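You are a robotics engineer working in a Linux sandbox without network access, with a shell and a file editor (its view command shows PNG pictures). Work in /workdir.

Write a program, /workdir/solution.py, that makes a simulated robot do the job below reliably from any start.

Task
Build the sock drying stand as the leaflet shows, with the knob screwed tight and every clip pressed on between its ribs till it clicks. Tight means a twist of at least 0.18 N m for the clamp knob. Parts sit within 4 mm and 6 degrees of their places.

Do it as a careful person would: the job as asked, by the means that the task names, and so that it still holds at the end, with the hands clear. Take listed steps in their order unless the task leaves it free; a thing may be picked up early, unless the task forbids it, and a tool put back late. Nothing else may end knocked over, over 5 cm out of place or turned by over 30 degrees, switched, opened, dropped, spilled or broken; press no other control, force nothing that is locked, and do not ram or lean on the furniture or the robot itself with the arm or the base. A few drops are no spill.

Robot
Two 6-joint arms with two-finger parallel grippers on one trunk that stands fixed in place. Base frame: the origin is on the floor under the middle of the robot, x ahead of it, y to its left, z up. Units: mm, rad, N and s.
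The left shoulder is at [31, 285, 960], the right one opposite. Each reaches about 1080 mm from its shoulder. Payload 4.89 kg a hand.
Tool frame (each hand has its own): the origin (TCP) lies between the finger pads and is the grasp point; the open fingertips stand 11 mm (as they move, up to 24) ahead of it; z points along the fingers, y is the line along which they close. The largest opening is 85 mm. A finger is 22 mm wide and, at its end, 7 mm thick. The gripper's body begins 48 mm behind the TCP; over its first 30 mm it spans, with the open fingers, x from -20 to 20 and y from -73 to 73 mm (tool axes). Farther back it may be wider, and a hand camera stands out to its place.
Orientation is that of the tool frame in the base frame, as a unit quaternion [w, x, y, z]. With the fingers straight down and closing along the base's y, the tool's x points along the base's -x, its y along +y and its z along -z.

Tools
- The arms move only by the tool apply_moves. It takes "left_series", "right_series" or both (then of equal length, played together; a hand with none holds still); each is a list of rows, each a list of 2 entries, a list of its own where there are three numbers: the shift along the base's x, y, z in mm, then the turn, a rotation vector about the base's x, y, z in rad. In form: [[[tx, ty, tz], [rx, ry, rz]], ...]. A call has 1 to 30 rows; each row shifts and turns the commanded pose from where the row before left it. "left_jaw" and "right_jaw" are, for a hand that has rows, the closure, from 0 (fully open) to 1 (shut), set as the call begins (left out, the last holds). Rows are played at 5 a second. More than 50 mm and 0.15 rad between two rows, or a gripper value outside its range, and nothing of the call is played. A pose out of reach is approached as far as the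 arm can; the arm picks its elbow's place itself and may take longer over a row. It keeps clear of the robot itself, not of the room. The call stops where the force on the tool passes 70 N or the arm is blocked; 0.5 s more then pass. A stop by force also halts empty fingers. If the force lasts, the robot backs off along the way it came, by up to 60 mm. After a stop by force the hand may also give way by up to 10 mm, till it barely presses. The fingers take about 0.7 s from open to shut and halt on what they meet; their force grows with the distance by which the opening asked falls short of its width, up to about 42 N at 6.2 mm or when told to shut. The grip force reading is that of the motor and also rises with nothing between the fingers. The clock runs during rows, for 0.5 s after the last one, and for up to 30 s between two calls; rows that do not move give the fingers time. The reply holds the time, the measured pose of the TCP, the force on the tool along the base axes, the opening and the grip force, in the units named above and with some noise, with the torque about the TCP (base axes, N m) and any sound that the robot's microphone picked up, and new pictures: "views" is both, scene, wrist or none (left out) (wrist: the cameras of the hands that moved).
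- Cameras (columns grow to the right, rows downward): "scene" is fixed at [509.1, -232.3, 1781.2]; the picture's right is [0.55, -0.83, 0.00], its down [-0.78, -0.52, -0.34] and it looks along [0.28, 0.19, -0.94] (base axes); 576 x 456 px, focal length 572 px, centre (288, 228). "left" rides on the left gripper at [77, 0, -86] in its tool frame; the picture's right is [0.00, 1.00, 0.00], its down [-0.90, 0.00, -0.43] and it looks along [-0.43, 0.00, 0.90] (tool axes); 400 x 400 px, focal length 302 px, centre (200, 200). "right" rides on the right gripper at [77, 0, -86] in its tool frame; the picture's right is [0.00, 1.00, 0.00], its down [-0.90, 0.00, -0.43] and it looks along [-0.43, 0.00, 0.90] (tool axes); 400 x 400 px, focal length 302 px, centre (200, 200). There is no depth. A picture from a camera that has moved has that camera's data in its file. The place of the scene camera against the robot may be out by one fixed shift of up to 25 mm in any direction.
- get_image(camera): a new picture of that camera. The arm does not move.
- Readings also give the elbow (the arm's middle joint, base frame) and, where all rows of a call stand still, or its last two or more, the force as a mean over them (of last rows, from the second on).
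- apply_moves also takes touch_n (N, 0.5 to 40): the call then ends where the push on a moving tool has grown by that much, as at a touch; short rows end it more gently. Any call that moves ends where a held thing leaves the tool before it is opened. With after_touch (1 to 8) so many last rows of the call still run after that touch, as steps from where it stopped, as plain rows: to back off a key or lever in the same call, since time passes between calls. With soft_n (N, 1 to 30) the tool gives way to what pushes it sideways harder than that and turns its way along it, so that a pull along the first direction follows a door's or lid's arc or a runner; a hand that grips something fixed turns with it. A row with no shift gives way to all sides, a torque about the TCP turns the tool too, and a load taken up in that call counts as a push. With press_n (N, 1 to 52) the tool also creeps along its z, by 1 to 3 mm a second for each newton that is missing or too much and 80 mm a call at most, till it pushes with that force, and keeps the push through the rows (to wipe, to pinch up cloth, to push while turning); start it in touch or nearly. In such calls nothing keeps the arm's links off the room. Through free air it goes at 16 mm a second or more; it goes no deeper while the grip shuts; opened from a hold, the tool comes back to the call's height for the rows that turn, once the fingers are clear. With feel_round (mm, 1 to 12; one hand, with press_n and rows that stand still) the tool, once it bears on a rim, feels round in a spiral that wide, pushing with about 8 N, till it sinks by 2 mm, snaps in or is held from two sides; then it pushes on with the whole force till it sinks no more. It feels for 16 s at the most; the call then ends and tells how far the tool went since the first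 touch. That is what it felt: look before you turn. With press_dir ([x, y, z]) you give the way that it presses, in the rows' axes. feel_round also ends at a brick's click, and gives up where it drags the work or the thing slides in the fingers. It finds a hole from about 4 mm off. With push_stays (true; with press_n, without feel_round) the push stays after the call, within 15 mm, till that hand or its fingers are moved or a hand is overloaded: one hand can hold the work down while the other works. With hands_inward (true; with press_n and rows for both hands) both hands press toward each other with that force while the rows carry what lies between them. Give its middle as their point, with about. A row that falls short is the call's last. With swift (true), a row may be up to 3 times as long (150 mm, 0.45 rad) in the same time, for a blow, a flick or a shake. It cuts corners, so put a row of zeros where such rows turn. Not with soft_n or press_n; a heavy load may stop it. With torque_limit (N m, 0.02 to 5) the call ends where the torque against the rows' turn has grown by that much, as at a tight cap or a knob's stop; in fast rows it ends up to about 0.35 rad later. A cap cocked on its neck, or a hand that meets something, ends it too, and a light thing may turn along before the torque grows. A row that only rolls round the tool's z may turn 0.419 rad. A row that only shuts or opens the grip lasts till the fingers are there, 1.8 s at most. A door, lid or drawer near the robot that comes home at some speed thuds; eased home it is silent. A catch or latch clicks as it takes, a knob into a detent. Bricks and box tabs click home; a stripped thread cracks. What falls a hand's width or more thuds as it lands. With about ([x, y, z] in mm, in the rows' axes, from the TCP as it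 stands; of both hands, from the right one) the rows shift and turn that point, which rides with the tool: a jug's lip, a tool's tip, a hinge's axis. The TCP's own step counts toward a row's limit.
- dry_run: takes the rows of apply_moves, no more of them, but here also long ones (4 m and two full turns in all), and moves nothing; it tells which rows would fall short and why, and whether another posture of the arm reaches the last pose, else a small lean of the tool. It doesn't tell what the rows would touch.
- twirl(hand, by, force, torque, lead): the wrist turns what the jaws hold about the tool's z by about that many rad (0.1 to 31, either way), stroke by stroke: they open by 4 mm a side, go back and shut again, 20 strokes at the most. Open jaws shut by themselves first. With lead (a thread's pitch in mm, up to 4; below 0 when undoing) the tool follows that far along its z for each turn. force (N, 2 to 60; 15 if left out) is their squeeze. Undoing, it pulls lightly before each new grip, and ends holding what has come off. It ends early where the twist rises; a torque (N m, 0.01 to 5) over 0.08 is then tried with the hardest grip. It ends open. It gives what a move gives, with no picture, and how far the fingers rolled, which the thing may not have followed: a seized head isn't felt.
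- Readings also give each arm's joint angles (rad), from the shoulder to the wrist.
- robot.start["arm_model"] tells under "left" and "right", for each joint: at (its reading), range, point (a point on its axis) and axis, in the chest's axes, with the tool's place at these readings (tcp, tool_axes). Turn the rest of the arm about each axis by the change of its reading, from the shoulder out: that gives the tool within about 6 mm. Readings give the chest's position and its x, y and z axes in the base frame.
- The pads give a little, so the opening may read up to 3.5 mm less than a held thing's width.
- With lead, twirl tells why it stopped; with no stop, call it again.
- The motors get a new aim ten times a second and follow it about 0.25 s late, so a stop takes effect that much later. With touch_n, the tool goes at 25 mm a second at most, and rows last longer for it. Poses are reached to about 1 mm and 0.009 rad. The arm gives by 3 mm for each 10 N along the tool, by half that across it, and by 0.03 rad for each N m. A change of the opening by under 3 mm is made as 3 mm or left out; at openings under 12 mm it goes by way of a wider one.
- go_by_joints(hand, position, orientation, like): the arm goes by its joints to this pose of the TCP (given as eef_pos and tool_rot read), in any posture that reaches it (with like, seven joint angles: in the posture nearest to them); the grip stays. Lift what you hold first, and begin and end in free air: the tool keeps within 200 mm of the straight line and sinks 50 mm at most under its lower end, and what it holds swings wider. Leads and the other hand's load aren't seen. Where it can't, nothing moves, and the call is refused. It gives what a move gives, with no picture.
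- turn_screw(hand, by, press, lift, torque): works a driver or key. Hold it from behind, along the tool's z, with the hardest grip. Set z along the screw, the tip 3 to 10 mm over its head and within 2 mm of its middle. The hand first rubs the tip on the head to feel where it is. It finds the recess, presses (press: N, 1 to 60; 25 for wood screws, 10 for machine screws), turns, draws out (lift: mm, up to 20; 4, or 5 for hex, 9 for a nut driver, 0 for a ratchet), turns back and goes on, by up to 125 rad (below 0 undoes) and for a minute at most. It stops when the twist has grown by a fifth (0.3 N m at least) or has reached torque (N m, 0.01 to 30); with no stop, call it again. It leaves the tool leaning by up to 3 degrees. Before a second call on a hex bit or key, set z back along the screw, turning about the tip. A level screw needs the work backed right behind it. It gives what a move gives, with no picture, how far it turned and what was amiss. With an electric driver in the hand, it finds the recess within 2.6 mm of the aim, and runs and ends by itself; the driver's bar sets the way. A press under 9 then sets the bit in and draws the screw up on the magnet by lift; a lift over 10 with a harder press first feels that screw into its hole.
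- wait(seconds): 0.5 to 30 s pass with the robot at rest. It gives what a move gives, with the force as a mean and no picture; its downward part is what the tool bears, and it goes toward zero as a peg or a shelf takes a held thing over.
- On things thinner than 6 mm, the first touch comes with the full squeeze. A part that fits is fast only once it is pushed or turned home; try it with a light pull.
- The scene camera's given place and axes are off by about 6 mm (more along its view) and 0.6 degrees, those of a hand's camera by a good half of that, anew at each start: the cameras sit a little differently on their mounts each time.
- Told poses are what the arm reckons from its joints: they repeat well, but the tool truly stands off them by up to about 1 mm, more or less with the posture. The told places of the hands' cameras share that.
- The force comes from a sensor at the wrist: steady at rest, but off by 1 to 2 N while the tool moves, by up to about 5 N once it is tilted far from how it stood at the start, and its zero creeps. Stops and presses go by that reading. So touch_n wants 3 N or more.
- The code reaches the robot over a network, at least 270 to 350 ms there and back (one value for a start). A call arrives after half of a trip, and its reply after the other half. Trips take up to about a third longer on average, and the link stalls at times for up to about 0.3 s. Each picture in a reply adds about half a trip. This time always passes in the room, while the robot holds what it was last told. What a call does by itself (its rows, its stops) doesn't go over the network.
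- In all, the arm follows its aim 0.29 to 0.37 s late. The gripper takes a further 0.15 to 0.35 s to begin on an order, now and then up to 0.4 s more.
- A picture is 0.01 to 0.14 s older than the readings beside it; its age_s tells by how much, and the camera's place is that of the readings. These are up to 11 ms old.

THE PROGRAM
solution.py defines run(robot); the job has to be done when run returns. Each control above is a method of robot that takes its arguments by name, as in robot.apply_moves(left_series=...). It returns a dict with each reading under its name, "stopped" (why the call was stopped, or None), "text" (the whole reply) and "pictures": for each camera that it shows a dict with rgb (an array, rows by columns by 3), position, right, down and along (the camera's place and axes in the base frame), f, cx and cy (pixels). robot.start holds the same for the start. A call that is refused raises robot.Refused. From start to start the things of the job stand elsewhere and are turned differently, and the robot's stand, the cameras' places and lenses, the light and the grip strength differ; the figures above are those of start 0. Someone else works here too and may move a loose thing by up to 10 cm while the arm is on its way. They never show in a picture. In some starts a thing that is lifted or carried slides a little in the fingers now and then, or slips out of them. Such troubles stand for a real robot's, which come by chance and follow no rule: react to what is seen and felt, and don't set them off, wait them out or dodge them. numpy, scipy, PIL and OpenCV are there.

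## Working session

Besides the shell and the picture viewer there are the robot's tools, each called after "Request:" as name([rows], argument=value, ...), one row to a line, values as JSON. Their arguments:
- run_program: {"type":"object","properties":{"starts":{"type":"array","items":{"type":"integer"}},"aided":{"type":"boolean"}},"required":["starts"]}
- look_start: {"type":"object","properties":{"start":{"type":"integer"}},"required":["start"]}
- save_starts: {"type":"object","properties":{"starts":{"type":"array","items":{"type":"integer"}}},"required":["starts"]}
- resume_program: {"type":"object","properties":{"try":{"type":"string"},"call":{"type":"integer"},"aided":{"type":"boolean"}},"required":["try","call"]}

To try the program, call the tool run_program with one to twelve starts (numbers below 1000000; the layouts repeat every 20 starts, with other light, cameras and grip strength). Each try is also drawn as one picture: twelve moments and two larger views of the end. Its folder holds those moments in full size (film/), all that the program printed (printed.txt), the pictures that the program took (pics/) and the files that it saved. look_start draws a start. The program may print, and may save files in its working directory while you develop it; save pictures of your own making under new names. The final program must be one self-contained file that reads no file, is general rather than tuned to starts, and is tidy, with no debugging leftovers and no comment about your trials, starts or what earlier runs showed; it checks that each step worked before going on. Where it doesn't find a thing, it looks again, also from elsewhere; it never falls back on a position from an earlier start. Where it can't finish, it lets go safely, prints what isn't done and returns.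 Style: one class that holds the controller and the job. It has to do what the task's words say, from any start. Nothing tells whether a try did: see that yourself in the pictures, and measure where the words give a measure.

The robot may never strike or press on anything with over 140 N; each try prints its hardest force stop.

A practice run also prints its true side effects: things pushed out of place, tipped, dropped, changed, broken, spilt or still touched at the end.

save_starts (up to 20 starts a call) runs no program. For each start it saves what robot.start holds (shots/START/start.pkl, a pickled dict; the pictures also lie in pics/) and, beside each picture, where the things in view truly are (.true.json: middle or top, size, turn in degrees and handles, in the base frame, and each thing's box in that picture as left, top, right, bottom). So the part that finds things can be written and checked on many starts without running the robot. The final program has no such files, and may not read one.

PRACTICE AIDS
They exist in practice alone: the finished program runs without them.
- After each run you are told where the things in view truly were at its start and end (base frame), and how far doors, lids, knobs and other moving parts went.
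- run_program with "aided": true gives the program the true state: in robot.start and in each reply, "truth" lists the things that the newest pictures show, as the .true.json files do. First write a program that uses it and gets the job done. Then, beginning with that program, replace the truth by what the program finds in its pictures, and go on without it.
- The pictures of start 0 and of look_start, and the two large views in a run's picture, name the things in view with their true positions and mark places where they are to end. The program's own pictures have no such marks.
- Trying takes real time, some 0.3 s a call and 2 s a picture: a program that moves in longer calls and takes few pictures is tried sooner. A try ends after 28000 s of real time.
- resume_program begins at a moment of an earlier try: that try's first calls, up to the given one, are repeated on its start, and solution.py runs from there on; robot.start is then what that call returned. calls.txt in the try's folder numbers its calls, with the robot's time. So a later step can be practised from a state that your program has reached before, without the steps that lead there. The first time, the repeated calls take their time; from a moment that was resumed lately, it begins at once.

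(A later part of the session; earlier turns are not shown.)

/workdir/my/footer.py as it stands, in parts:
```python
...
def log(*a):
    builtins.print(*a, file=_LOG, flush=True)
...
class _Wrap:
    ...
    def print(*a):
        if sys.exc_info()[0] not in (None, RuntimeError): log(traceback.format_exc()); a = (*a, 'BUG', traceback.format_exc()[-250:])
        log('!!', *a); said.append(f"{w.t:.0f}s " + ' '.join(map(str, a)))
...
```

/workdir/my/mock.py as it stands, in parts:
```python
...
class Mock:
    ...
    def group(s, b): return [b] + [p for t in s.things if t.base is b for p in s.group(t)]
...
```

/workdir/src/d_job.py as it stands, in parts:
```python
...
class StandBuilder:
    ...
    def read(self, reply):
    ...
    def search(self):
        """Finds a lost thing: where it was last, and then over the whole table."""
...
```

```bash
cd /workdir && cat my/footer.py && sed -n 415,470p runs/010_start109/log.txt | cut -c1-220
```

```text
# ============================== development logger (not part of the final program)
import builtins, pickle, time, traceback, sys
import os
_LOG = None
TMAX = 1600
def log(*a):
    builtins.print(*a, file=_LOG, flush=True)
def _pz(at):
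    return f"{at[:3,3].round(1).tolist()} hd{np.degrees(heading_of(at)):.1f} up{at[2,:3].round(2).tolist()}"
class _Wrap:
    def __init__(s, robot):
        s.r, s.start, s.Refused, s.n, s.replies, s.t = robot, robot.start, robot.Refused, 0, [], 0
        s.cpu = time.process_time(); s.pics = 0; s.truth = None
    def __getattr__(s, name):
        def call(**k):
            cpu = time.process_time() - s.cpu
            if s.t > TMAX or os.path.exists('/workdir/STOP'): raise KeyboardInterrupt('dev stop')
            r = getattr(s.r, name)(**k); s.n += 1
            h = 'left' if 'left_series' in k else 'right'
            opts = {a: (round(b, 2) if isinstance(b, float) else b) for a, b in k.items() if 'series' not in a and b != 'none'}
            extra = [l for l in r['text'].split('\n') if l and not l.startswith(('left_', 'right_', 'chest', 'time_s', 'stopped'))]
            log(f"    #{s.n} t{r['time_s']:.1f} cpu{cpu:.1f} {h[0]} n{len(k.get(h+'_series',()))} {opts} p{r[h+'_eef_pos']} F{r[h+'_contact_force']} Tz{r[h+'_wrist_torque'][2]} o{r[h+'_opening']} g{r[h+'_grasp_force']} {(r['stopped'] or '')[:90]} {' | '.join(e[:160] for e in extra)}")
            s.t = r['time_s']
            keep = dict(r); keep['args'] = k; keep['n'] = s.n
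            keep['pictures'] = {c: {**p, 'rgb': cv2.imencode('.png', np.asarray(p['rgb'], np.uint8))[1]} for c, p in (r.get('pictures') or {}).items()}
            if r.get('pictures'):
                s.truth = r.get('truth')
                keep['belief'] = [(t.kind, t.pose.copy(), bool(t.base)) for t in s.job.things]
                keep['mounts'] = {a.name: a.mount for a in s.job.arms}
            pickle.dump(keep, s.file); s.file.flush()
            s.cpu = time.process_time()
            return r
        return call
    def versus(s, thing):
        T = s.truth
        T = T['things'] if isinstance(T, dict) else T
        name = dict(hub='hub', arm='stand arm').get(thing.kind, thing.kind)
        mid = middle_of(thing) if thing.kind != 'arm' else placed(thing.pose, (62, 0, -1.5))
        c = [t for t in T or [] if name in t['name']]
        if not c: return ''
        t = min(c, key=lambda t: norm(mid - t['centre']))
        return f"err{(mid - t['centre']).round(1).tolist()} yaw{np.degrees(np.arctan2(thing.pose[1,0], thing.pose[0,0])):.0f}/{t['yaw']} tilt{np.degrees(np.arccos(np.clip(thing.pose[2,2],-1,1))):.0f}/{t['tilt']}"
def _fmt(x):
    if isinstance(x, Record):
        if hasattr(x, 'kind'): return f"{x.kind}@{x.pose[:3,3].round().tolist()}"
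        if hasattr(x, 'share'): return f"fit(n{x.count} s{x.share:.2f} w{x.weakest:.2f})"
        if hasattr(x, 'mirror'): return x.name
        if hasattr(x, 'hook'): return f"{_fmt(x.part)} {x.arm.name} dir{(x.part.pose@x.hook.pose)[:3,2].round(2).tolist()} shift{x.shift.round().tolist()} n{len(x.hook.points)}"
        if hasattr(x, 'meeting'):
            tool = x.part.pose @ x.grasp.pose
            return (f"plan({_fmt(x.part)} up{x.part.pose[2,:3].round(1).tolist()} {x.arm.name} w{x.grasp.width} dir{tool[:3,2].round(2).tolist()} cost{x.cost:.1f}"
                    + (f" HANDOVER@{x.meeting[:3,3].round().tolist()}" if x.meeting is not None else '')
                    + (f" seat@{x.seat.pose[:3,3].round().tolist()})" if x.seat else f" SETDOWN@{_pz(x.spot)})"))
        return '.'
    if isinstance(x, np.ndarray): return _pz(x) if x.shape == (4, 4) else str(x.round().tolist())
    return str(x)[:40]
def _trace(name, before=True):
    inner = getattr(StandBuilder, name)
    def outer(self, *a, **k):
        if before: log(f"{name} {' '.join(_fmt(x) for x in a if not isinstance(x,(list,tuple)))}")
        r = inner(self, *a, **k)
        if not before:
            th = [x.part if hasattr(x, 'mirror') else x for x in a if isinstance(x, Record) and (hasattr(x, 'kind') or getattr(x, 'part', None))]
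            log(f"  {name} {' '.join(_fmt(x) for x in th)} -> {_fmt(r)} {self.robot.versus(th[0]) if th else ''}")
        return r
    setattr(StandBuilder, name, outer)
for _n in 'survey search carry_out hand_over set_down seat_part slide_foot tighten inspect put_away let_go take rake'.split():
    _trace(_n)
for _n in 'refit see_held fit_seated restore push_home click_on stroke found_seated'.split():
    _trace(_n, False)
_fit = fit
def run(robot, folder='.'):
    global _LOG, print
    _LOG = open(folder + '/log.txt', 'w')
    w = _Wrap(robot); w.file = open(folder + '/replies.pkl', 'wb')
    pickle.dump({k: v for k, v in robot.start.items() if k != 'pictures'}, w.file)
    said = []
    def print(*a):
        if sys.exc_info()[0] not in (None, RuntimeError): log(traceback.format_exc()); a = (*a, 'BUG', traceback.format_exc()[-250:])
        log('!!', *a); said.append(f"{w.t:.0f}s " + ' '.join(map(str, a)))
    w.job = job = StandBuilder(w)
    try:
        job.build()
    except BaseException:
        log(traceback.format_exc()); said.append('CRASH ' + traceback.format_exc()[-300:])
    log('END', w.t, 'site', job.site is not None and _pz(job.site))
    for t in job.things: log('  ', t.kind, _pz(t.pose), bool(t.base))
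    builtins.print(f"{len(said)-1} setbacks;", said[-1], 'calls', w.n, 'cpu', round(time.process_time()))
    return job, said
    #213 t654.9 cpu0.0 r n3 {'press_n': 27, 'press_dir': [0, 0, -1]} p[704.8, -87.0, 988.9] F[-1.5, 0.1, 26.0] Tz0.02 o21.1 g44.0  right joints allow a turn about the tool's z of: [4.014, -1.92]
    #214 t656.6 cpu0.0 r n3 {'press_n': 36, 'press_dir': [0, 0, -1]} p[704.9, -87.2, 988.4] F[-2.5, -0.2, 35.2] Tz0.02 o21.1 g44.0  right joints allow a turn about the tool's z of: [4.014, -1.92]
    #215 t658.0 cpu0.0 r n2 {} p[704.8, -87.1, 988.5] F[0.4, 0.4, 26.0] Tz0.01 o21.1 g44.2  right joints allow a turn about the tool's z of: [4.014, -1.92]
  click_on blue@[705.0, -87.0, 922.0] -> False err[0.4, 0.8, -61.4] yaw73/-107.0 tilt1/0
    #216 t661.9 cpu0.0 r n14 {'touch_n': 4.5} p[703.7, -87.9, 1037.5] F[-1.0, -0.2, -0.6] Tz-0.01 o21.1 g43.3  right joints allow a turn about the tool's z of: [4.014, -1.92]
    #217 t663.5 cpu0.0 r n1 {'right_jaw': 0.54} p[703.7, -87.9, 1037.4] F[-0.8, 0.0, -0.7] Tz-0.01 o39.2 g0.1  right joints allow a turn about the tool's z of: [4.014, -1.92]
    #218 t665.6 cpu0.0 r n5 {'views': 'wrist'} p[703.7, -88.0, 1085.7] F[-0.3, 0.3, -0.5] Tz-0.02 o39.2 g0.2  right joints allow a turn about the tool's z of: [4.014, -1.92]
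  refit pole@[725.0, -20.0, 752.0] -> fit(n601 s0.93 w0.91) err[-1.2, -0.2, -0.5] yaw-108/74.0 tilt0/0
  refit hub@[725.0, -19.0, 930.0] -> fit(n555 s0.94 w0.94) err[-1.3, 0.3, -0.1] yaw72/72.0 tilt0/0
  refit arm@[731.0, 1.0, 954.0] -> fit(n119 s0.97 w0.84) err[-1.7, 0.8, 0.1] yaw72/72.0 tilt0/0
  refit arm@[718.0, -38.0, 954.0] -> fit(n203 s0.90 w0.83) err[-0.6, -0.1, -0.2] yaw-107/-107.0 tilt0/0
  refit arm@[706.0, -12.0, 954.0] -> fit(n94 s0.96 w0.70) err[-1.6, -0.7, -0.6] yaw163/162.0 tilt0/0
  refit arm@[744.0, -25.0, 954.0] -> fit(n83 s0.96 w0.83) err[-1.2, 0.9, -0.5] yaw-18/-18.0 tilt0/0
  fit_seated blue@[703.0, -88.0, 920.0] -> fit(n74 s0.91 w0.86) err[-0.8, -0.9, -0.2] yaw73/-107.0 tilt0/0
carry_out plan(blue@[837.0, -127.0, 740.0] up[-0.0, 0.0, 1.0] right w21 dir[-0.0, -0.0, -1.0] cost2.1 seat@[794.0, -41.0, 920.0])
    #219 t669.0 cpu0.3 r n9 {'views': 'wrist', 'right_jaw': 0.54} p[836.8, -126.5, 849.0] F[0.1, 0.0, 0.1] Tz0.01 o39.2 g0.1  right joints allow a turn about the tool's z of: [4.363, -1.571]
  refit blue@[837.0, -127.0, 740.0] -> fit(n137 s0.00 w0.01) err[-3.4, 166.1, 18.5] yaw91/-100.0 tilt0/90
!! Setback: the blue is not where it was.
search 
  found_seated blue@[837.0, -127.0, 740.0] -> False err[-3.4, 166.1, 18.5] yaw91/-100.0 tilt0/90
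    #220 t671.3 cpu0.2 r n5 {'views': 'wrist', 'right_jaw': 0.0} p[836.2, -127.3, 962.5] F[-0.3, -0.3, -0.3] Tz-0.01 o85.1 g0.1  right joints allow a turn about the tool's z of: [4.363, -1.571]
    #221 t674.5 cpu0.1 r n9 {'views': 'wrist', 'right_jaw': 0.0} p[873.6, -90.9, 1007.6] F[-0.5, -0.1, 0.8] Tz-0.01 o85.1 g0.0  right joints allow a turn about the tool's z of: [3.491, -2.443]
    #222 t677.1 cpu0.1 r n7 {'views': 'wrist', 'right_jaw': 0.0} p[700.2, -60.0, 1019.4] F[-0.7, 0.2, 0.5] Tz-0.01 o85.1 g0.1  right joints allow a turn about the tool's z of: [3.491, -2.618]
    #223 t680.2 cpu0.1 r n9 {'views': 'wrist', 'right_jaw': 0.0} p[867.9, -293.5, 1007.2] F[-0.3, 0.4, -0.2] Tz-0.02 o85.1 g0.0  right joints allow a turn about the tool's z of: [3.84, -2.269]
    #224 t682.7 cpu0.3 r n5 {'views': 'wrist', 'right_jaw': 0.0} p[839.2, -293.1, 959.0] F[-0.3, -0.4, 0.1] Tz0.01 o85.1 g0.1  right joints allow a turn about the tool's z of: [3.84, -2.269]
  restore blue@[830.0, -318.0, 748.0] -> None err[-0.1, -0.2, 0.0] yaw-28/-100.0 tilt90/90
carry_out plan(blue@[671.0, -240.0, 748.0] up[-1.0, 0.0, -0.0] right w21 dir[-0.44, 0.75, -0.5] cost5.4 seat@[656.0, 4.0, 920.0])
    #225 t687.8 cpu0.3 r n18 {'views': 'wrist', 'right_jaw': 0.54} p[760.8, -393.3, 830.1] F[-2.8, -3.5, 0.9] Tz-0.5 o39.6 g0.1  right joints allow a turn about the tool's z of: [2.618, -3.316]
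  refit blue@[672.0, -242.0, 748.0] -> fit(n118 s0.98 w0.91) err[1.3, -1.5, 0.0] yaw29/131.0 tilt90/90
take right blue@[672.0, -242.0, 748.0] .
    #226 t694.9 cpu0.0 r n29 {'touch_n': 4.5} p[704.0, -295.3, 764.6] F[-1.8, -3.8, 0.6] Tz-0.41 o39.6 g0.1  right joints allow a turn about the tool's z of: [2.618, -3.491]
    #227 t696.5 cpu0.0 r n1 {'right_jaw': 1.0} p[703.9, -295.5, 764.4] F[-1.8, -4.0, 0.8] Tz-0.43 o21.1 g43.9  right joints allow a turn about the tool's z of: [2.618, -3.491]
seat_part right . [702.6, -293.9, 836.2] hd-59.5 up[0.87, 0.0, -0.5]
    #228 t701.1 cpu0.3 r n27 {'views': 'wrist'} p[643.0, -292.0, 1070.7] F[-0.6, 0.8, -1.2] Tz-0.03 o0.0 g35.6 stopped in row 17 (right hand): the held thing left the tool; the commanded pose is now th right joints allow
!! Setback: the blue slipped out of the hand.
search 
  found_seated blue@[657.0, -297.0, 1008.0] -> False err[-46.2, -207.7, 88.2] yaw-17/-107.0 tilt1/0
    #229 t704.0 cpu0.0 r n8 {'views': 'wrist', 'right_jaw': 0.0} p[657.4, -296.4, 962.1] F[-0.3, -0.1, 0.3] Tz0.0 o85.1 g0.1  right joints allow a turn about the tool's z of: [2.269, -3.84] | heard: thud, thud
    #230 t706.0 cpu0.1 r n4 {'views': 'wrist', 'right_jaw': 0.0} p[699.9, -279.7, 1019.9] F[-0.4, -0.1, -0.3] Tz-0.01 o85.1 g0.0  right joints allow a turn about the tool's z of: [2.269, -3.84]
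    #231 t709.0 cpu0.1 r n8 {'views': 'wrist', 'right_jaw': 0.0} p[700.4, -500.4, 1020.4] F[0.2, 1.4, -0.2] Tz-0.01 o85.1 g0.0  right joints allow a turn about the tool's z of: [3.316, -2.618]
    #232 t712.8 cpu0.1 r n13 {'views': 'wrist', 'right_jaw': 0.0} p[699.4, -60.1, 1019.9] F[-0.2, -0.7, 0.2] Tz0.0 o85.1 g0.0  right joints allow a turn about the tool's z of: [2.618, -3.316]
    #233 t716.0 cpu0.1 r n9 {'views': 'wrist', 'right_jaw': 0.0} p[869.4, -293.2, 1007.1] F[-1.1, 0.1, 0.5] Tz-0.01 o85.1 g0.0  right joints allow a turn about the tool's z of: [3.84, -2.094]
    #234 t718.9 cpu0.1 r n8 {'views': 'wrist', 'right_jaw': 0.0} p[867.2, -492.2, 1007.2] F[-0.2, 0.8, -0.1] Tz-0.01 o85.1 g0.1  right joints allow a turn about the tool's z of: [3.316, -2.793]
    #235 t722.6 cpu0.1 r n12 {'views': 'wrist', 'right_jaw': 0.0} p[872.7, -91.2, 1007.2] F[-0.2, 0.2, 0.7] Tz-0.01 o85.1 g0.1  right joints allow a turn about the tool's z of: [1.92, -4.014]
    #236 t726.5 cpu0.1 r n13 {} p[520.5, -450.3, 1050.0] F[0.7, 0.4, -0.1] Tz-0.01 o85.1 g0.0  right joints allow a turn about the tool's z of: [3.316, -2.618]
    #237 t730.3 cpu0.0 l n14 {'views': 'wrist', 'left_jaw': 0.0} p[700.5, 160.1, 1019.3] F[-0.3, 0.4, -0.8] Tz-0.01 o85.1 g0.0  left joints allow a turn about the tool's z of: [4.712, -1.222]
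    #238 t732.8 cpu0.1 l n6 {'views': 'wrist', 'left_jaw': 0.0} p[870.5, 183.6, 1008.3] F[-0.8, -0.5, -0.8] Tz0.03 o85.1 g0.0  left joints allow a turn about the tool's z of: [4.712, -1.222]
    #239 t735.8 cpu0.1 l n9 {'views': 'wrist', 'left_jaw': 0.0} p[700.4, 379.6, 1019.4] F[0.1, 0.2, -0.5] Tz-0.01 o85.1 g0.1  left joints allow a turn about the tool's z of: [3.665, -2.269]
    #240 t739.9 cpu0.1 l n14 {'views': 'wrist', 'left_jaw': 0.0} p[866.9, 384.3, 1007.6] F[-1.0, 0.3, -0.6] Tz-0.02 o85.1 g0.2  left joints allow a turn about the tool's z of: [2.094, -3.84]
    #241 t745.1 cpu0.1 l n20 {'views': 'wrist', 'left_jaw': 0.0} p[700.0, 599.8, 1020.1] F[-0.5, 0.4, -0.7] Tz0.01 o85.1 g0.0  left joints allow a turn about the tool's z of: [4.014, -1.92]
    #242 t749.3 cpu0.1 l n14 {'views': 'wrist', 'left_jaw': 0.0} p[868.6, 583.0, 1007.9] F[-0.4, 0.3, -1.0] Tz-0.02 o85.1 g0.0  left joints allow a turn about the tool's z of: [2.618, -3.316]
!! Setback: the blue is nowhere to be seen.
search 
  found_seated blue@[657.0, -297.0, 1008.0] -> False err[-46.2, -207.7, 88.2] yaw-17/-107.0 tilt1/0
    #243 t752.4 cpu0.0 l n9 {} p[519.7, 450.4, 1049.8] F[-0.3, 0.7, -0.2] Tz0.01 o85.1 g0.1  left joints allow a turn about the tool's z of: [2.618, -3.316]
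    #244 t757.5 cpu0.0 r n20 {'views': 'wrist', 'right_jaw': 0.0} p[657.4, -296.2, 962.2] F[-0.2, -0.6, 0.1] Tz-0.01 o85.1 g0.0  right joints allow a turn about the tool's z of: [5.411, -0.698]
```

```bash
cd /workdir && sed -n 385,417p runs/010_start109/log.txt | cut -c1-200 | sed 's/right joints allow.*//; s/left joints allow.*//'; cat my/lg.py; cat my/show.py
```

```text
  refit blue@[744.0, -273.0, 740.0] -> fit(n135 s0.92 w0.87) err[-1.0, 0.2, 0.5] yaw84/-96.0 tilt0/0
take right blue@[744.0, -273.0, 740.0] .
    #194 t618.3 cpu0.0 r n12 {'touch_n': 4.5} p[744.1, -273.3, 801.4] F[-0.2, 1.0, 0.4] Tz0.01 o39.2 g0.1  
    #195 t620.2 cpu0.0 r n1 {'right_jaw': 1.0} p[744.1, -273.3, 801.5] F[0.0, 0.7, 0.7] Tz0.01 o21.1 g43.4  
seat_part right . [745.7, -273.2, 873.3] hd-95.6 up[-0.0, -0.0, -1.0]
    #196 t624.2 cpu0.1 r n14 {'views': 'wrist'} p[703.9, -88.4, 1050.5] F[-0.3, 0.0, 0.2] Tz0.02 o21.1 g43.8  
  see_held blue@[703.0, -89.0, 984.0] -> None err[-0.9, -0.7, 0.6] yaw73/-107.0 tilt0/0
  refit pole@[725.0, -20.0, 752.0] -> fit(n343 s0.92 w0.84) err[-1.0, 0.4, -0.5] yaw-108/74.0 tilt1/1
  refit hub@[725.0, -17.0, 930.0] -> fit(n305 s0.94 w0.86) err[-0.9, 0.7, -0.1] yaw72/72.0 tilt1/0
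  refit arm@[732.0, 2.0, 954.0] -> fit(n92 s0.96 w0.92) err[-1.7, 1.5, -0.9] yaw73/72.0 tilt1/1
  refit arm@[719.0, -36.0, 954.0] -> fit(n126 s0.94 w0.11) err[-1.0, 1.5, 0.7] yaw-107/-107.0 tilt1/1
  refit arm@[706.0, -10.0, 954.0] -> fit(n49 s0.84 w0.52) err[-1.2, 0.8, 0.2] yaw163/162.0 tilt1/1
  refit arm@[744.0, -24.0, 954.0] -> fit(n35 s1.00 w1.00) err[-0.8, 1.6, -0.4] yaw-18/-18.0 tilt1/0
    #197 t626.2 cpu0.2 r n3 {} p[705.1, -85.3, 1044.3] F[-0.9, 0.1, 0.8] Tz0.0 o21.1 g44.2  
    #198 t628.0 cpu0.0 r n4 {'touch_n': 4.5} p[704.7, -85.7, 1033.3] F[0.0, 0.0, 1.0] Tz0.01 o21.1 g44.0  
    #199 t633.2 cpu0.0 r n22 {'touch_n': 4.5} p[704.7, -85.6, 990.3] F[0.2, -0.6, 2.1] Tz0.01 o21.1 g44.5 stopped in row 21 (right hand): the force on the tool changed by as much as was asked; the rig
  push_home blue@[704.0, -86.0, 924.0] -> True err[-0.3, 2.0, -59.6] yaw73/-107.0 tilt0/0
    #200 t634.9 cpu0.0 r n3 {'press_n': 18, 'press_dir': [0, 0, -1]} p[704.9, -86.1, 990.0] F[-2.1, -3.3, 16.1] Tz0.04 o21.1 g44.5  
    #201 t636.4 cpu0.0 r n2 {} p[705.3, -86.5, 990.1] F[-1.0, -1.9, 8.2] Tz0.02 o21.1 g43.8  
    #202 t637.9 cpu0.0 r n2 {} p[705.3, -84.1, 990.6] F[-0.9, -3.2, 9.3] Tz0.03 o21.1 g43.9  
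    #203 t639.5 cpu0.0 r n3 {'press_n': 18, 'press_dir': [0, 0, -1]} p[705.0, -84.3, 990.2] F[-1.2, -4.3, 17.0] Tz0.02 o21.1 g43.7  
    #204 t641.0 cpu0.0 r n2 {} p[705.3, -83.8, 990.3] F[-1.7, -3.2, 10.3] Tz0.01 o21.1 g44.1  
    #205 t642.4 cpu0.0 r n2 {} p[704.3, -86.5, 989.6] F[-0.9, -2.1, 8.0] Tz0.01 o21.1 g44.1  
    #206 t644.0 cpu0.0 r n3 {'press_n': 18, 'press_dir': [0, 0, -1]} p[704.0, -87.5, 989.3] F[-1.7, -4.0, 17.2] Tz0.03 o21.1 g44.0  
    #207 t645.5 cpu0.0 r n2 {} p[703.8, -87.1, 989.4] F[-0.8, -2.6, 10.7] Tz0.0 o21.1 g43.8  
    #208 t647.0 cpu0.0 r n2 {} p[705.6, -82.9, 990.3] F[-1.9, -3.0, 11.2] Tz0.02 o21.1 g43.4  
    #209 t648.6 cpu0.0 r n3 {'press_n': 18, 'press_dir': [0, 0, -1]} p[705.9, -82.9, 990.2] F[-3.0, -4.4, 18.6] Tz0.03 o21.1 g44.1  
    #210 t650.0 cpu0.0 r n2 {} p[705.4, -82.7, 990.1] F[-1.5, -3.1, 11.6] Tz0.02 o21.1 g44.4  
    #211 t651.5 cpu0.0 r n2 {} p[704.8, -86.5, 989.2] F[-0.3, 2.8, 8.8] Tz-0.01 o21.1 g43.6  
    #212 t653.2 cpu0.0 r n3 {'press_n': 18, 'press_dir': [0, 0, -1]} p[704.8, -86.8, 989.1] F[-0.9, 1.2, 18.4] Tz0.01 o21.1 g43.8  
    #213 t654.9 cpu0.0 r n3 {'press_n': 27, 'press_dir': [0, 0, -1]} p[704.8, -87.0, 988.9] F[-1.5, 0.1, 26.0] Tz0.02 o21.1 g44.0  
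    #214 t656.6 cpu0.0 r n3 {'press_n': 36, 'press_dir': [0, 0, -1]} p[704.9, -87.2, 988.4] F[-2.5, -0.2, 35.2] Tz0.02 o21.1 g44.0  
    #215 t658.0 cpu0.0 r n2 {} p[704.8, -87.1, 988.5] F[0.4, 0.4, 26.0] Tz0.01 o21.1 g44.2  
"""lg.py START [from to] [-c]: compact log; -c hides the calls that did nothing special"""
import sys,re,glob
a=[x for x in sys.argv[1:] if not x.startswith('-')]
d=a[0] if '/' in a[0] else sorted(glob.glob(f'/workdir/runs/*_start{a[0]}'))[-1]
lo,hi=(int(a[1]),int(a[2])) if len(a)>2 else (0,10**9)
n=0
for l in open(d+'/log.txt'):
    l=l.rstrip()
    m=re.match(r'\s+#(\d+) ',l)
    if m: n=int(m.group(1))
    if not lo<=n<=hi: continue
    if m:
        if '-c' in sys.argv and not re.search('press_n|torque_limit|heard|TOUCH|touch:|left the|block|STOP',l): continue
        if '-x' in sys.argv: continue
        l=re.sub(r'(The )?(left|right)?[^|]*joints allow a turn[^|]*','',l) if '|' in l and 0 else l
        l=re.sub(r' cpu[\d.]+','',l); l=l.replace("'views': 'wrist'","V").replace("'left_jaw'","j").replace("'right_jaw'","j").replace("'touch_n'","T").replace("'press_dir': [0, 0, -1]","dn").replace("'","").replace(', ',',')
        head,_,tail=l.partition(' g')
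        g,_,tail=tail.partition(' ')
        parts=[p.strip() for p in tail.split('|')]
        parts=[re.sub(r'(?i)(the )?\w*\W*\w*.?s? joints allow a turn.*','',p)[:70] for p in parts]
        l=head.strip()+' g'+g+' '+' | '.join(p for p in parts if p)
        l='  '+l
    print(l[:230].replace(', ',','))
"""show.py folder n1 n2 ... : pictures of calls with the belief of the NEXT picture-less overlay"""
exec(open('/workdir/my/dev.py').read())
def replies(d):
    f=open(d+'/replies.pkl','rb'); out=[]
    try:
        while 1: out.append(pickle.load(f))
    except (EOFError,pickle.UnpicklingError): pass
    return out
def view_of(r):
    h,p=next(iter(r['pictures'].items())); p=dict(p); p['rgb']=cv2.imdecode(p['rgb'],1)
    return make_view(p,tool_of(r,h),r[h+'_opening'],r['mounts'][h])
def belief(r): return [make_thing(k,a) for k,a,b in r['belief']]
if __name__=='__main__' and len(sys.argv)>1:
    ims=[]; ov=True; sc=1.3
    for a in sys.argv[1:]:
        if a=='-n': ov=False
        elif a.startswith('x'): sc=float(a[1:])
        elif not a.isdigit():
            d=a if '/' in a else sorted(glob.glob(f'/workdir/runs/*_start{a[1:]}'))[-1]; R={r['n']:r for r in replies(d)[1:]}
        else:
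            r=R[int(a)]; v=view_of(r); im=overlay(v,belief(r) if ov else [],sc); cv2.putText(im,d.split('/')[-1][-8:]+' #'+a,(4,14),0,.5,(0,255,0),1); ims.append(im)
    cv2.imwrite('/workdir/tmp/a.png',grid(ims,min(len(ims),max(1,int(1650/(400*sc))))))
```

```bash
cd /workdir && ls runs/010_start109; cat tmp/clips.py; grep -h "click_on" runs/010_*/log.txt | awk '{print $2,$3,$4,$5,$6}' | sed 's/@.*\]//' | sort | uniq -c; grep -n "click_on.*False" runs/010_*/log.txt | cut -c1-200
```

```text
calls.txt
film
film.png
log.txt
pics
printed.txt
replies.pkl
solution.py
import pickle,glob,re,sys,numpy as np
from scipy.spatial.transform import Rotation as R
def load(d):
    f=open(d+'/replies.pkl','rb'); out=[pickle.load(f)]
    while 1:
        try: out.append(pickle.load(f))
        except EOFError: return out
first=True
for s in sys.argv[1:]:
    d=sorted(glob.glob(f'runs/*_start{s}'))[-1]; rs=load(d)
    L=open(d+'/log.txt').read().split('\n')
    for i,l in enumerate(L):
        m=re.match(r'\s+push_home (blue|yellow)@.*-> (\w+)',l)
        if not m: continue
        n=int(re.match(r'\s+#(\d+)',L[i-1]).group(1))
        k=n
        while not rs[k].get('pictures'): k-=1
        h='left' if 'left_series' in rs[k]['args'] else 'right'
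        T=rs[k]['truth']; T=T['things'] if isinstance(T,dict) else T
        if first: print([t for t in T if 'arm' in t['name']][0]); first=False
        p0=np.array(rs[k][h+'_eef_pos']); p1=np.array(rs[k+2][h+'_eef_pos'])
        clip=min([t for t in T if m.group(1) in t['name']],key=lambda t:np.linalg.norm(t['centre']-p0))
        c=np.array(clip['centre'])+p1-p0
        arms=[t for t in T if 'stand arm' in t['name']]
        if not arms: print(s,n,'no arm'); continue
        def loc(t):
            a=np.radians(t['yaw']); u=np.array([np.cos(a),np.sin(a),0]); v=np.array([-u[1],u[0],0]); w=c-t['centre']
            return w@u+62-(52 if m.group(1)=='blue' else 108), w@v, w[2]
        arm=min(arms,key=lambda t:np.hypot(*loc(t)[:2]))
        a=loc(arm)
        w,x,y,z=rs[k][h+'_tool_rot']; tz=R.from_quat([x,y,z,w]).as_matrix()[:,2]
        zs=' '.join(f"{rs[j][h+'_eef_pos'][2]-p1[2]:.1f}/{rs[j][h+'_contact_force'][2]:.0f}" for j in range(k+3,n+1))
        print(s,n,m.group(1)[0],h[0],m.group(2)[0],f"along{a[0]:5.1f} across{a[1]:5.1f} dz{a[2]:5.1f} dyaw{(clip['yaw']-arm['yaw']+90)%180-90:3.0f} ctilt{clip['tilt']} atilt{arm['tilt']} ayaw{arm['yaw']:4.0f} az{arm['centre'][2]:.1f} tooltilt{np.degrees(np.arccos(-tz[2])):3.0f} g{rs[k][h+'_grasp_force']:.0f}",zs)
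      3 blue -> False
     40 blue -> True
      5 yellow -> False
     39 yellow -> True
runs/010_start102/log.txt:572:  click_on yellow@[691.0, -115.0, 915.0] -> False err[2.0, 2.5, -79.8] yaw-104/77.0 tilt1/1
runs/010_start102/log.txt:602:  click_on yellow@[691.0, -116.0, 915.0] -> False err[0.7, -0.6, -80.0] yaw-103/77.0 tilt1/1
runs/010_start105/log.txt:422:  click_on blue@[651.0, -30.0, 911.0] -> False err[-2.6, 0.4, -79.6] yaw-12/167.0 tilt1/1
runs/010_start109/log.txt:418:  click_on blue@[705.0, -87.0, 922.0] -> False err[0.4, 0.8, -61.4] yaw73/-107.0 tilt1/0
runs/010_start110/log.txt:620:  click_on yellow@[841.0, -76.0, 915.0] -> False err[5.1, 0.6, -74.9] yaw165/-15.0 tilt1/0
runs/010_start110/log.txt:681:  click_on yellow@[687.0, -167.0, 915.0] -> False err[1.5, 3.4, -76.5] yaw-104/77.0 tilt1/1
runs/010_start117/log.txt:414:  click_on blue@[733.0, 34.0, 922.0] -> False err[-0.4, -2.4, -67.9] yaw71/-109.0 tilt0/1
runs/010_start117/log.txt:670:  click_on yellow@[592.0, 8.0, 919.0] -> False err[3.9, 0.7, -68.0] yaw-18/161.0 tilt2/0
```

```bash
cd /workdir && python tmp/clips.py 109 102 117 110 2>&1 | head -c 6000
```

```text
{'name': 'arm hub', 'centre': [727.0, -20.0, 942.0], 'size': [58.0, 58.0, 24.0], 'yaw': 72.0, 'tilt': 0, 'foot_top_z': [930.0, 954.0]}
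109 190 b r T along  1.7 across -0.5 dz 38.0 dyaw  1 ctilt0 atilt0 ayaw  72 az952.0 tooltilt  0 g44 -44.1/2
109 199 b r T along -2.0 across -0.7 dz 39.8 dyaw  0 ctilt0 atilt1 ayaw-107 az953.0 tooltilt  0 g44 -43.0/2
102 165 b r T along  0.7 across -1.0 dz 41.2 dyaw  0 ctilt0 atilt0 ayaw-104 az952.0 tooltilt  0 g33 -45.6/2
102 175 b r T along -0.4 across  0.2 dz 41.9 dyaw  1 ctilt0 atilt0 ayaw  76 az952.0 tooltilt  0 g33 -46.6/2
102 185 b r T along  1.6 across -0.8 dz 41.3 dyaw  0 ctilt0 atilt0 ayaw 167 az952.0 tooltilt 15 g33 -45.1/2
102 213 b r T along -1.4 across  0.1 dz 39.4 dyaw  0 ctilt3 atilt1 ayaw -13 az954.0 tooltilt 30 g34 -46.1/1
102 222 y r T along  0.9 across  0.3 dz 40.8 dyaw  1 ctilt0 atilt0 ayaw 167 az952.0 tooltilt  0 g33 -46.2/2
102 232 y r T along -0.5 across -0.7 dz 40.2 dyaw  0 ctilt1 atilt1 ayaw -14 az954.0 tooltilt 15 g33 -46.5/2
102 242 y r T along  0.9 across  0.1 dz 40.0 dyaw  1 ctilt0 atilt0 ayaw  78 az952.0 tooltilt 30 g33 -47.4/2
102 259 y r T along -3.0 across -1.4 dz 43.4 dyaw  0 ctilt1 atilt1 ayaw-103 az954.0 tooltilt 30 g32 -50.0/2
102 282 y r T along -2.5 across  0.9 dz 41.0 dyaw  0 ctilt1 atilt1 ayaw-103 az954.0 tooltilt 31 g33 -49.3/3
102 312 y r T along  0.1 across -1.5 dz 40.1 dyaw -1 ctilt0 atilt1 ayaw-103 az953.0 tooltilt  0 g33 -47.1/1
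117 193 b r T along -1.2 across  0.2 dz 37.3 dyaw  0 ctilt0 atilt0 ayaw-110 az952.0 tooltilt  0 g39 -42.3/1
117 203 b r T along -2.0 across -0.3 dz 42.2 dyaw  0 ctilt1 atilt0 ayaw  71 az952.0 tooltilt  0 g39 -44.4/1
117 230 b r T along -1.0 across  1.1 dz 38.3 dyaw  0 ctilt1 atilt0 ayaw 161 az953.0 tooltilt  0 g39 -44.9/1
117 240 b l T along  0.6 across  0.7 dz 39.3 dyaw  0 ctilt0 atilt0 ayaw -18 az953.0 tooltilt 15 g39 -44.8/2
117 251 y r T along -0.7 across -0.4 dz 42.3 dyaw -1 ctilt0 atilt0 ayaw  72 az952.0 tooltilt 30 g38 -47.2/2
117 276 y l T along  0.4 across  1.2 dz 38.5 dyaw  0 ctilt3 atilt0 ayaw-108 az953.0 tooltilt 30 g39 -45.9/2
117 295 y r T along -0.8 across -1.1 dz 42.0 dyaw -1 ctilt0 atilt0 ayaw -18 az952.0 tooltilt 15 g39 -47.6/2
117 312 y r T along -1.6 across -0.7 dz 39.3 dyaw -1 ctilt0 atilt1 ayaw 162 az954.0 tooltilt 30 g39 -46.4/1
117 335 y r T along -3.1 across -0.5 dz 40.6 dyaw  0 ctilt5 atilt1 ayaw 162 az953.0 tooltilt 30 g38 -46.6/3
110 246 b r T along -0.4 across -0.4 dz 39.5 dyaw -1 ctilt0 atilt0 ayaw 165 az953.0 tooltilt 15 g26 -45.8/0
110 255 b r T along  1.1 across -1.2 dz 38.3 dyaw -1 ctilt0 atilt0 ayaw -15 az953.0 tooltilt 15 g26 -45.7/-1
110 265 b l T along  1.4 across -0.0 dz 40.4 dyaw  0 ctilt2 atilt0 ayaw-105 az952.0 tooltilt 15 g26 -45.7/2
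110 282 b r T along  0.6 across -0.0 dz 40.6 dyaw  0 ctilt1 atilt0 ayaw  75 az952.0 tooltilt 15 g26 -45.3/1
110 292 y r T along -0.7 across  0.4 dz 42.8 dyaw  0 ctilt0 atilt0 ayaw 165 az952.0 tooltilt  0 g26 -48.3/1
110 302 y r T along  0.8 across -0.9 dz 41.2 dyaw -1 ctilt0 atilt1 ayaw -14 az954.0 tooltilt 15 g26 -47.9/1
110 335 y r T along -4.0 across  1.2 dz 43.9 dyaw  1 ctilt1 atilt0 ayaw-104 az952.0 tooltilt 30 g25 -50.0/2
110 358 y r T along -3.0 across  0.5 dz 39.9 dyaw -1 ctilt2 atilt0 ayaw-103 az952.0 tooltilt 30 g26 -46.7/2
110 383 y l T along -0.8 across -0.8 dz 37.8 dyaw  0 ctilt2 atilt0 ayaw  76 az953.0 tooltilt 30 g26 -45.4/5
```

```bash
cd /workdir && python my/lg.py 117 200 222 | cut -c1-190; echo; python my/lg.py 110 332 360 | cut -c1-190
```

```text
  #200 t622.7 r n15 {V} p[732.0,34.2,1050.6] F[0.0,-0.3,0.5] Tz-0.02 o21.2 g38.7 
  see_held blue@[733.0,34.0,990.0] -> None err[-0.3,-2.0,0.1] yaw71/-109.0 tilt0/1
  refit pole@[710.0,-33.0,752.0] -> fit(n347 s0.89 w0.83) err[0.3,-1.9,0.4] yaw-20/161.0 tilt1/0
  refit hub@[707.0,-36.0,930.0] -> fit(n310 s0.93 w0.86) err[-0.8,-4.5,-0.1] yaw70/-110.0 tilt1/0
  refit arm@[714.0,-18.0,954.0] -> fit(n130 s0.93 w0.11) err[-0.7,-4.1,2.1] yaw71/71.0 tilt1/0
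  refit arm@[688.0,-30.0,954.0] -> fit(n48 s0.93 w0.58) err[-1.2,-4.8,-1.4] yaw160/160.0 tilt1/0
  refit arm@[726.0,-44.0,954.0] -> fit(n36 s0.98 w0.97) err[-0.6,-4.1,0.2] yaw-19/-20.0 tilt1/0
  refit arm@[700.0,-56.0,953.0] -> fit(n94 s0.98 w0.97) err[-0.6,-5.6,-1.2] yaw-109/-110.0 tilt1/0
  #201 t624.7 r n3 {} p[730.0,31.5,1039.3] F[-0.1,0.7,0.1] Tz-0.01 o21.2 g38.8 
  #202 t626.7 r n4 {T: 4.5} p[730.4,31.8,1028.8] F[0.3,0.6,0.5] Tz-0.01 o21.2 g39.3 
  #203 t632.0 r n22 {T: 4.5} p[730.7,31.9,984.4] F[0.5,0.6,1.3] Tz-0.01 o21.2 g38.6 stopped in row 22 (right hand): the force on the tool changed by as mu
  push_home blue@[731.0,32.0,923.0] -> True err[-1.8,-4.2,-66.1] yaw71/-109.0 tilt0/1
  #204 t633.6 r n3 {press_n: 18,dn} p[730.9,33.2,983.5] F[0.7,4.5,16.0] Tz-0.04 o21.2 g38.7 
  #205 t635.0 r n2 {} p[730.9,33.0,983.5] F[0.8,2.5,8.7] Tz-0.02 o21.2 g38.9 
  #206 t636.4 r n2 {} p[730.1,30.5,984.1] F[1.0,4.2,11.0] Tz-0.04 o21.2 g39.3 
  #207 t638.1 r n3 {press_n: 18,dn} p[730.0,30.7,984.1] F[0.7,5.1,18.1] Tz-0.05 o21.2 g38.7 
  #208 t639.5 r n2 {} p[730.1,30.3,984.1] F[0.8,4.0,12.1] Tz-0.04 o21.2 g38.6 
  #209 t641.0 r n2 {} p[730.7,32.9,983.5] F[0.3,2.2,9.6] Tz-0.03 o21.2 g39.2 
  #210 t642.6 r n3 {press_n: 18,dn} p[731.2,34.1,983.2] F[0.5,4.1,17.4] Tz-0.05 o21.2 g37.9 
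  #211 t644.0 r n2 {} p[731.4,33.8,983.2] F[0.5,2.5,11.1] Tz-0.04 o21.2 g38.8 
  #212 t645.4 r n2 {} p[729.0,28.9,984.2] F[1.0,5.2,13.3] Tz-0.06 o21.2 g38.8 
  #213 t647.0 r n3 {press_n: 18,dn} p[729.1,28.7,984.1] F[0.7,4.9,16.9] Tz-0.06 o21.2 g38.4 
  #214 t648.4 r n2 {} p[728.8,28.3,984.0] F[0.4,3.8,10.1] Tz-0.04 o21.2 g38.8 
  #215 t649.9 r n2 {} p[731.2,33.1,982.9] F[-3.5,-3.3,8.8] Tz0.03 o21.2 g38.7 
  #216 t651.5 r n3 {press_n: 18,dn} p[731.7,33.3,982.9] F[-3.0,-3.6,17.0] Tz0.04 o21.2 g38.9 
  #217 t653.1 r n3 {press_n: 27,dn} p[731.7,33.5,982.8] F[-1.6,-1.0,26.9] Tz0.0 o21.2 g38.8 
  #218 t654.7 r n3 {press_n: 36,dn} p[731.8,33.6,982.7] F[-2.3,-1.7,34.8] Tz0.01 o21.2 g38.2 
  #219 t656.1 r n2 {} p[731.9,33.7,982.6] F[-2.0,-1.1,27.5] Tz-0.01 o21.2 g38.9 
  click_on blue@[733.0,34.0,922.0] -> False err[-0.4,-2.4,-67.9] yaw71/-109.0 tilt0/1
  #220 t659.9 r n14 {T: 4.5} p[731.9,33.4,1031.8] F[0.4,0.4,-0.1] Tz-0.03 o21.2 g38.7 
  #221 t661.6 r n1 {j: 0.54} p[732.0,33.4,1031.7] F[0.5,0.3,0.1] Tz-0.04 o39.2 g0.1 
  #222 t663.6 r n5 {V} p[732.1,33.6,1080.2] F[0.1,0.1,0.0] Tz-0.04 o39.2 g0.0 
  refit pole@[710.0,-34.0,752.0] -> fit(n591 s0.88 w0.82) err[0.4,-1.7,0.4] yaw-19/162.0 tilt1/0
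  refit hub@[708.0,-36.0,930.0] -> fit(n544 s0.89 w0.83) err[-0.5,-2.7,-0.1] yaw71/-109.0 tilt1/0
  refit arm@[715.0,-17.0,954.0] -> fit(n207 s0.92 w0.72) err[-0.1,-2.6,1.3] yaw72/72.0 tilt1/0
  refit arm@[689.0,-29.0,954.0] -> fit(n80 s0.83 w0.15) err[-1.1,-3.8,-1.3] yaw161/161.0 tilt1/0
  refit arm@[726.0,-42.0,954.0] -> fit(n82 s0.90 w0.86) err[-0.7,-2.3,0.1] yaw-19/-19.0 tilt1/0
  refit arm@[701.0,-55.0,954.0] -> fit(n115 s0.94 w0.77) err[-0.5,-4.0,-0.4] yaw-109/-109.0 tilt1/0
  fit_seated blue@[731.0,33.0,921.0] -> fit(n74 s0.98 w0.96) err[-1.0,-2.7,-0.8] yaw72/-109.0 tilt1/0
carry_out plan(blue@[670.0,-237.0,740.0] up[0.0,0.0,1.0] right w21 dir[-0.0,-0.0,-1.0] cost1.8 seat@[639.0,-12.0,919.0])

  #332 t1005.8 r n22 {V} p[688.9,-155.9,1051.3] F[0.7,-0.2,-0.3] Tz-0.06 o21.1 g25.3 
  see_held yellow@[687.0,-170.0,990.0] -> None err[1.9,-0.7,-1.1] yaw-103/77.0 tilt1/1
  refit pole@[716.0,-46.0,752.0] -> fit(n229 s0.76 w0.35) err[3.4,1.1,-0.6] yaw-15/167.0 tilt1/0
  refit hub@[718.0,-43.0,930.0] -> fit(n226 s0.82 w0.47) err[4.3,2.6,-0.2] yaw75/-104.0 tilt1/0
  refit arm@[738.0,-48.0,954.0] -> fit(n0 s0.00 w0.00) err[4.3,0.1,-0.0] yaw-15/-14.0 tilt1/0
  refit arm@[712.0,-62.0,954.0] -> fit(n226 s0.83 w0.50) err[3.3,2.3,1.9] yaw-104/-104.0 tilt1/0
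  refit arm@[724.0,-23.0,953.0] -> fit(n0 s0.00 w0.00) err[6.1,1.6,-1.4] yaw74/75.0 tilt1/0
  refit arm@[699.0,-37.0,954.0] -> fit(n0 s0.00 w0.00) err[4.3,3.9,-0.5] yaw164/166.0 tilt1/0
  #333 t1008.1 r n3 {} p[689.2,-151.8,1039.9] F[0.1,0.4,-0.1] Tz0.0 o21.1 g26.0 
  #334 t1009.9 r n4 {T: 4.5} p[688.9,-150.9,1029.2] F[0.4,0.4,0.0] Tz-0.02 o21.1 g26.3 
  #335 t1015.2 r n22 {T: 4.5} p[688.3,-151.2,979.2] F[0.2,-0.1,1.9] Tz0.0 o21.1 g25.4 
  push_home yellow@[686.0,-166.0,918.0] -> True err[1.0,3.7,-73.1] yaw-104/77.0 tilt0/1
  #336 t1016.8 r n3 {press_n: 18,dn} p[689.0,-151.5,977.6] F[-1.6,-1.4,15.4] Tz0.04 o21.1 g26.0 
  #337 t1018.1 r n2 {} p[688.5,-151.3,978.1] F[0.5,-0.6,8.4] Tz-0.04 o21.1 g25.4 
  #338 t1019.4 r n2 {} p[687.8,-151.1,978.3] F[1.2,2.3,7.2] Tz-0.01 o21.1 g25.5 
  #339 t1021.0 r n3 {press_n: 18,dn} p[688.6,-151.3,977.3] F[0.2,0.2,16.8] Tz-0.05 o21.1 g25.3 
  #340 t1022.3 r n2 {} p[688.3,-151.2,978.0] F[1.0,1.9,9.1] Tz-0.03 o21.1 g26.0 
  #341 t1023.6 r n2 {} p[688.4,-151.2,978.0] F[-0.1,-1.1,9.3] Tz-0.03 o21.1 g25.7 
  #342 t1025.2 r n3 {press_n: 18,dn} p[688.5,-151.3,977.4] F[0.2,-1.6,17.5] Tz-0.04 o21.1 g26.0 
  #343 t1026.5 r n2 {} p[688.7,-151.3,977.9] F[-0.3,-0.7,8.6] Tz-0.02 o21.1 g25.9 
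  #344 t1028.0 r n2 {} p[687.6,-152.9,978.1] F[1.1,2.6,9.5] Tz-0.01 o21.1 g25.5 
  #345 t1029.6 r n3 {press_n: 18,dn} p[687.1,-152.9,977.2] F[0.4,1.4,17.1] Tz-0.01 o21.1 g26.0 
  #346 t1030.9 r n2 {} p[686.9,-153.0,978.0] F[1.2,4.4,10.1] Tz0.01 o21.1 g26.0 
  #347 t1032.4 r n2 {} p[689.3,-149.4,978.1] F[-0.7,-2.5,8.8] Tz-0.02 o21.1 g25.9 
  #348 t1033.9 r n3 {press_n: 18,dn} p[689.7,-149.7,977.4] F[-1.6,-4.1,16.6] Tz0.01 o21.1 g25.7 
  #349 t1035.3 r n2 {} p[689.2,-149.5,978.0] F[0.1,-0.4,8.3] Tz0.0 o21.1 g26.0 
  #350 t1036.6 r n2 {} p[687.8,-150.9,978.2] F[1.1,2.6,8.7] Tz0.01 o21.1 g26.0 
  #351 t1038.2 r n3 {press_n: 27,dn} p[688.2,-151.3,976.8] F[-0.2,0.6,25.7] Tz-0.02 o21.1 g26.0 
  #352 t1039.8 r n3 {press_n: 36,dn} p[688.5,-151.2,975.2] F[-0.5,0.0,32.2] Tz-0.02 o21.1 g25.8 
  #353 t1041.1 r n2 {} p[688.7,-151.1,975.6] F[0.6,0.9,24.7] Tz-0.05 o21.1 g26.1 
  click_on yellow@[687.0,-167.0,915.0] -> False err[1.5,3.4,-76.5] yaw-104/77.0 tilt1/1
  #354 t1045.3 r n16 {T: 4.5} p[687.6,-152.1,1035.8] F[0.1,0.8,-0.7] Tz-0.01 o21.1 g26.1 
  #355 t1047.1 r n4 {V} p[688.6,-151.4,1052.7] F[0.0,0.4,-0.4] Tz-0.01 o21.1 g25.8 
  see_held yellow@[687.0,-164.0,994.0] -> None err[2.2,0.0,0.1] yaw-104/76.0 tilt3/2
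  refit pole@[717.0,-45.0,752.0] -> fit(n252 s0.82 w0.38) err[3.4,-0.2,0.4] yaw-14/167.0 tilt0/0
  refit hub@[718.0,-43.0,930.0] -> fit(n247 s0.85 w0.50) err[3.8,0.6,-0.2] yaw75/-104.0 tilt0/0
  refit arm@[738.0,-49.0,954.0] -> fit(n0 s0.00 w0.00) err[3.9,-0.4,0.3] yaw-14/-14.0 tilt0/0
  refit arm@[712.0,-62.0,954.0] -> fit(n247 s0.87 w0.52) err[3.5,1.3,0.7] yaw-104/-103.0 tilt0/0
  refit arm@[723.0,-24.0,954.0] -> fit(n0 s0.00 w0.00) err[5.0,0.7,-0.2] yaw74/75.0 tilt0/0
  refit arm@[698.0,-38.0,954.0] -> fit(n0 s0.00 w0.00) err[3.6,2.1,0.2] yaw165/166.0 tilt0/0
  #356 t1049.5 r n4 {} p[688.6,-153.4,1036.3] F[0.4,0.9,0.0] Tz-0.01 o21.1 g25.9 
  #357 t1051.3 r n4 {T: 4.5} p[688.4,-152.4,1024.6] F[0.2,0.3,0.0] Tz0.01 o21.1 g25.2 
  #358 t1056.6 r n22 {T: 4.5} p[687.9,-153.5,977.9] F[0.0,-0.4,1.6] Tz-0.01 o21.1 g25.5 stopped in row 22 (right hand): the force on the tool changed by as mu
  push_home yellow@[687.0,-169.0,919.0] -> True err[1.5,-3.6,-74.1] yaw-104/76.0 tilt0/2
  #359 t1058.1 r n3 {press_n: 18,dn} p[687.9,-154.9,974.9] F[-2.2,-6.3,14.5] Tz0.04 o21.1 g26.0 heard: snap
  click_on yellow@[687.0,-170.0,916.0] -> True err[1.5,-5.0,-77.1] yaw-104/76.0 tilt0/2
  #360 t1061.2 r n1 {j: 0.54} p[688.0,-154.6,976.5] F[0.2,0.7,-0.1] Tz-0.01 o39.1 g0.1 
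```

```bash
cd /workdir && cat > tmp/clk.py <<'E'
import re,glob,sys
for d in sorted(glob.glob(f'runs/{sys.argv[1]}_start*')):
    L=open(d+'/log.txt').read().split('\n'); out=[]; cur=None
    for l in L:
        m=re.match(r'\s+push_home (blue|yellow)',l)
        if m: cur=[m.group(1)[0]]; 
        if cur is not None:
            m=re.search(r"'press_n': (\d+).*F\[[^,]*,[^,]*, ([-\d.]+)\]",l)
            if m: cur.append(m.group(1)+('*' if 'snap' in l else ''))
            elif 'snap' in l: cur.append('late*')
            if 'click_on' in l: out.append(cur[0]+':'+','.join(cur[1:])); cur=None
    print(d[-3:],' '.join(out))
E
python tmp/clk.py 010; python tmp/clk.py 009
```

```text
102 b:18* b:18* b:18,18,18,18,late* b: y:18* y:18* y:18* y:18,18,18,18,18,27,36 y:18,18,18,18,18,27,36 y:
103 b:18* b:18* b: b:18* y:18* y:18* y: y:18*
105 b:18* b:18* b:18* b:18,18,18,18,18,27,36 b:18* y:18* y: y:18* y:18*
106 b: b:18* b:18* b:18* y:18* y:18* y:18* y:18*
107 b: b: b: b: y: y:18,18* y: y:18*
109 b: b:18,18,18,18,18,27,36
110 b: b: b: b:18* y:18* y:18,18,18,18,18,27,36 y:18,18,18,18,18,27,36 y:18* y:18*
112 
114 b:18* b:18* b:18,18,18,18,late* b:18* y:18* y:18* y:18* y:18*
117 b:18* b:18,18,18,18,18,27,36 b: b:18* y:18* y:18* y:18* y:18,18,18,18,18,27,36 y:18*
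118 b:18* b:18* b: b:18* y:18* y:18* y:18* y:18,18*
119 b:18* b:18* b:18* b:18,18,late* y:18* y:18* y:18* y:18*
100 
101 
104 
108 
110 
111 
113 
115 
116 
117 
118 
119 
```

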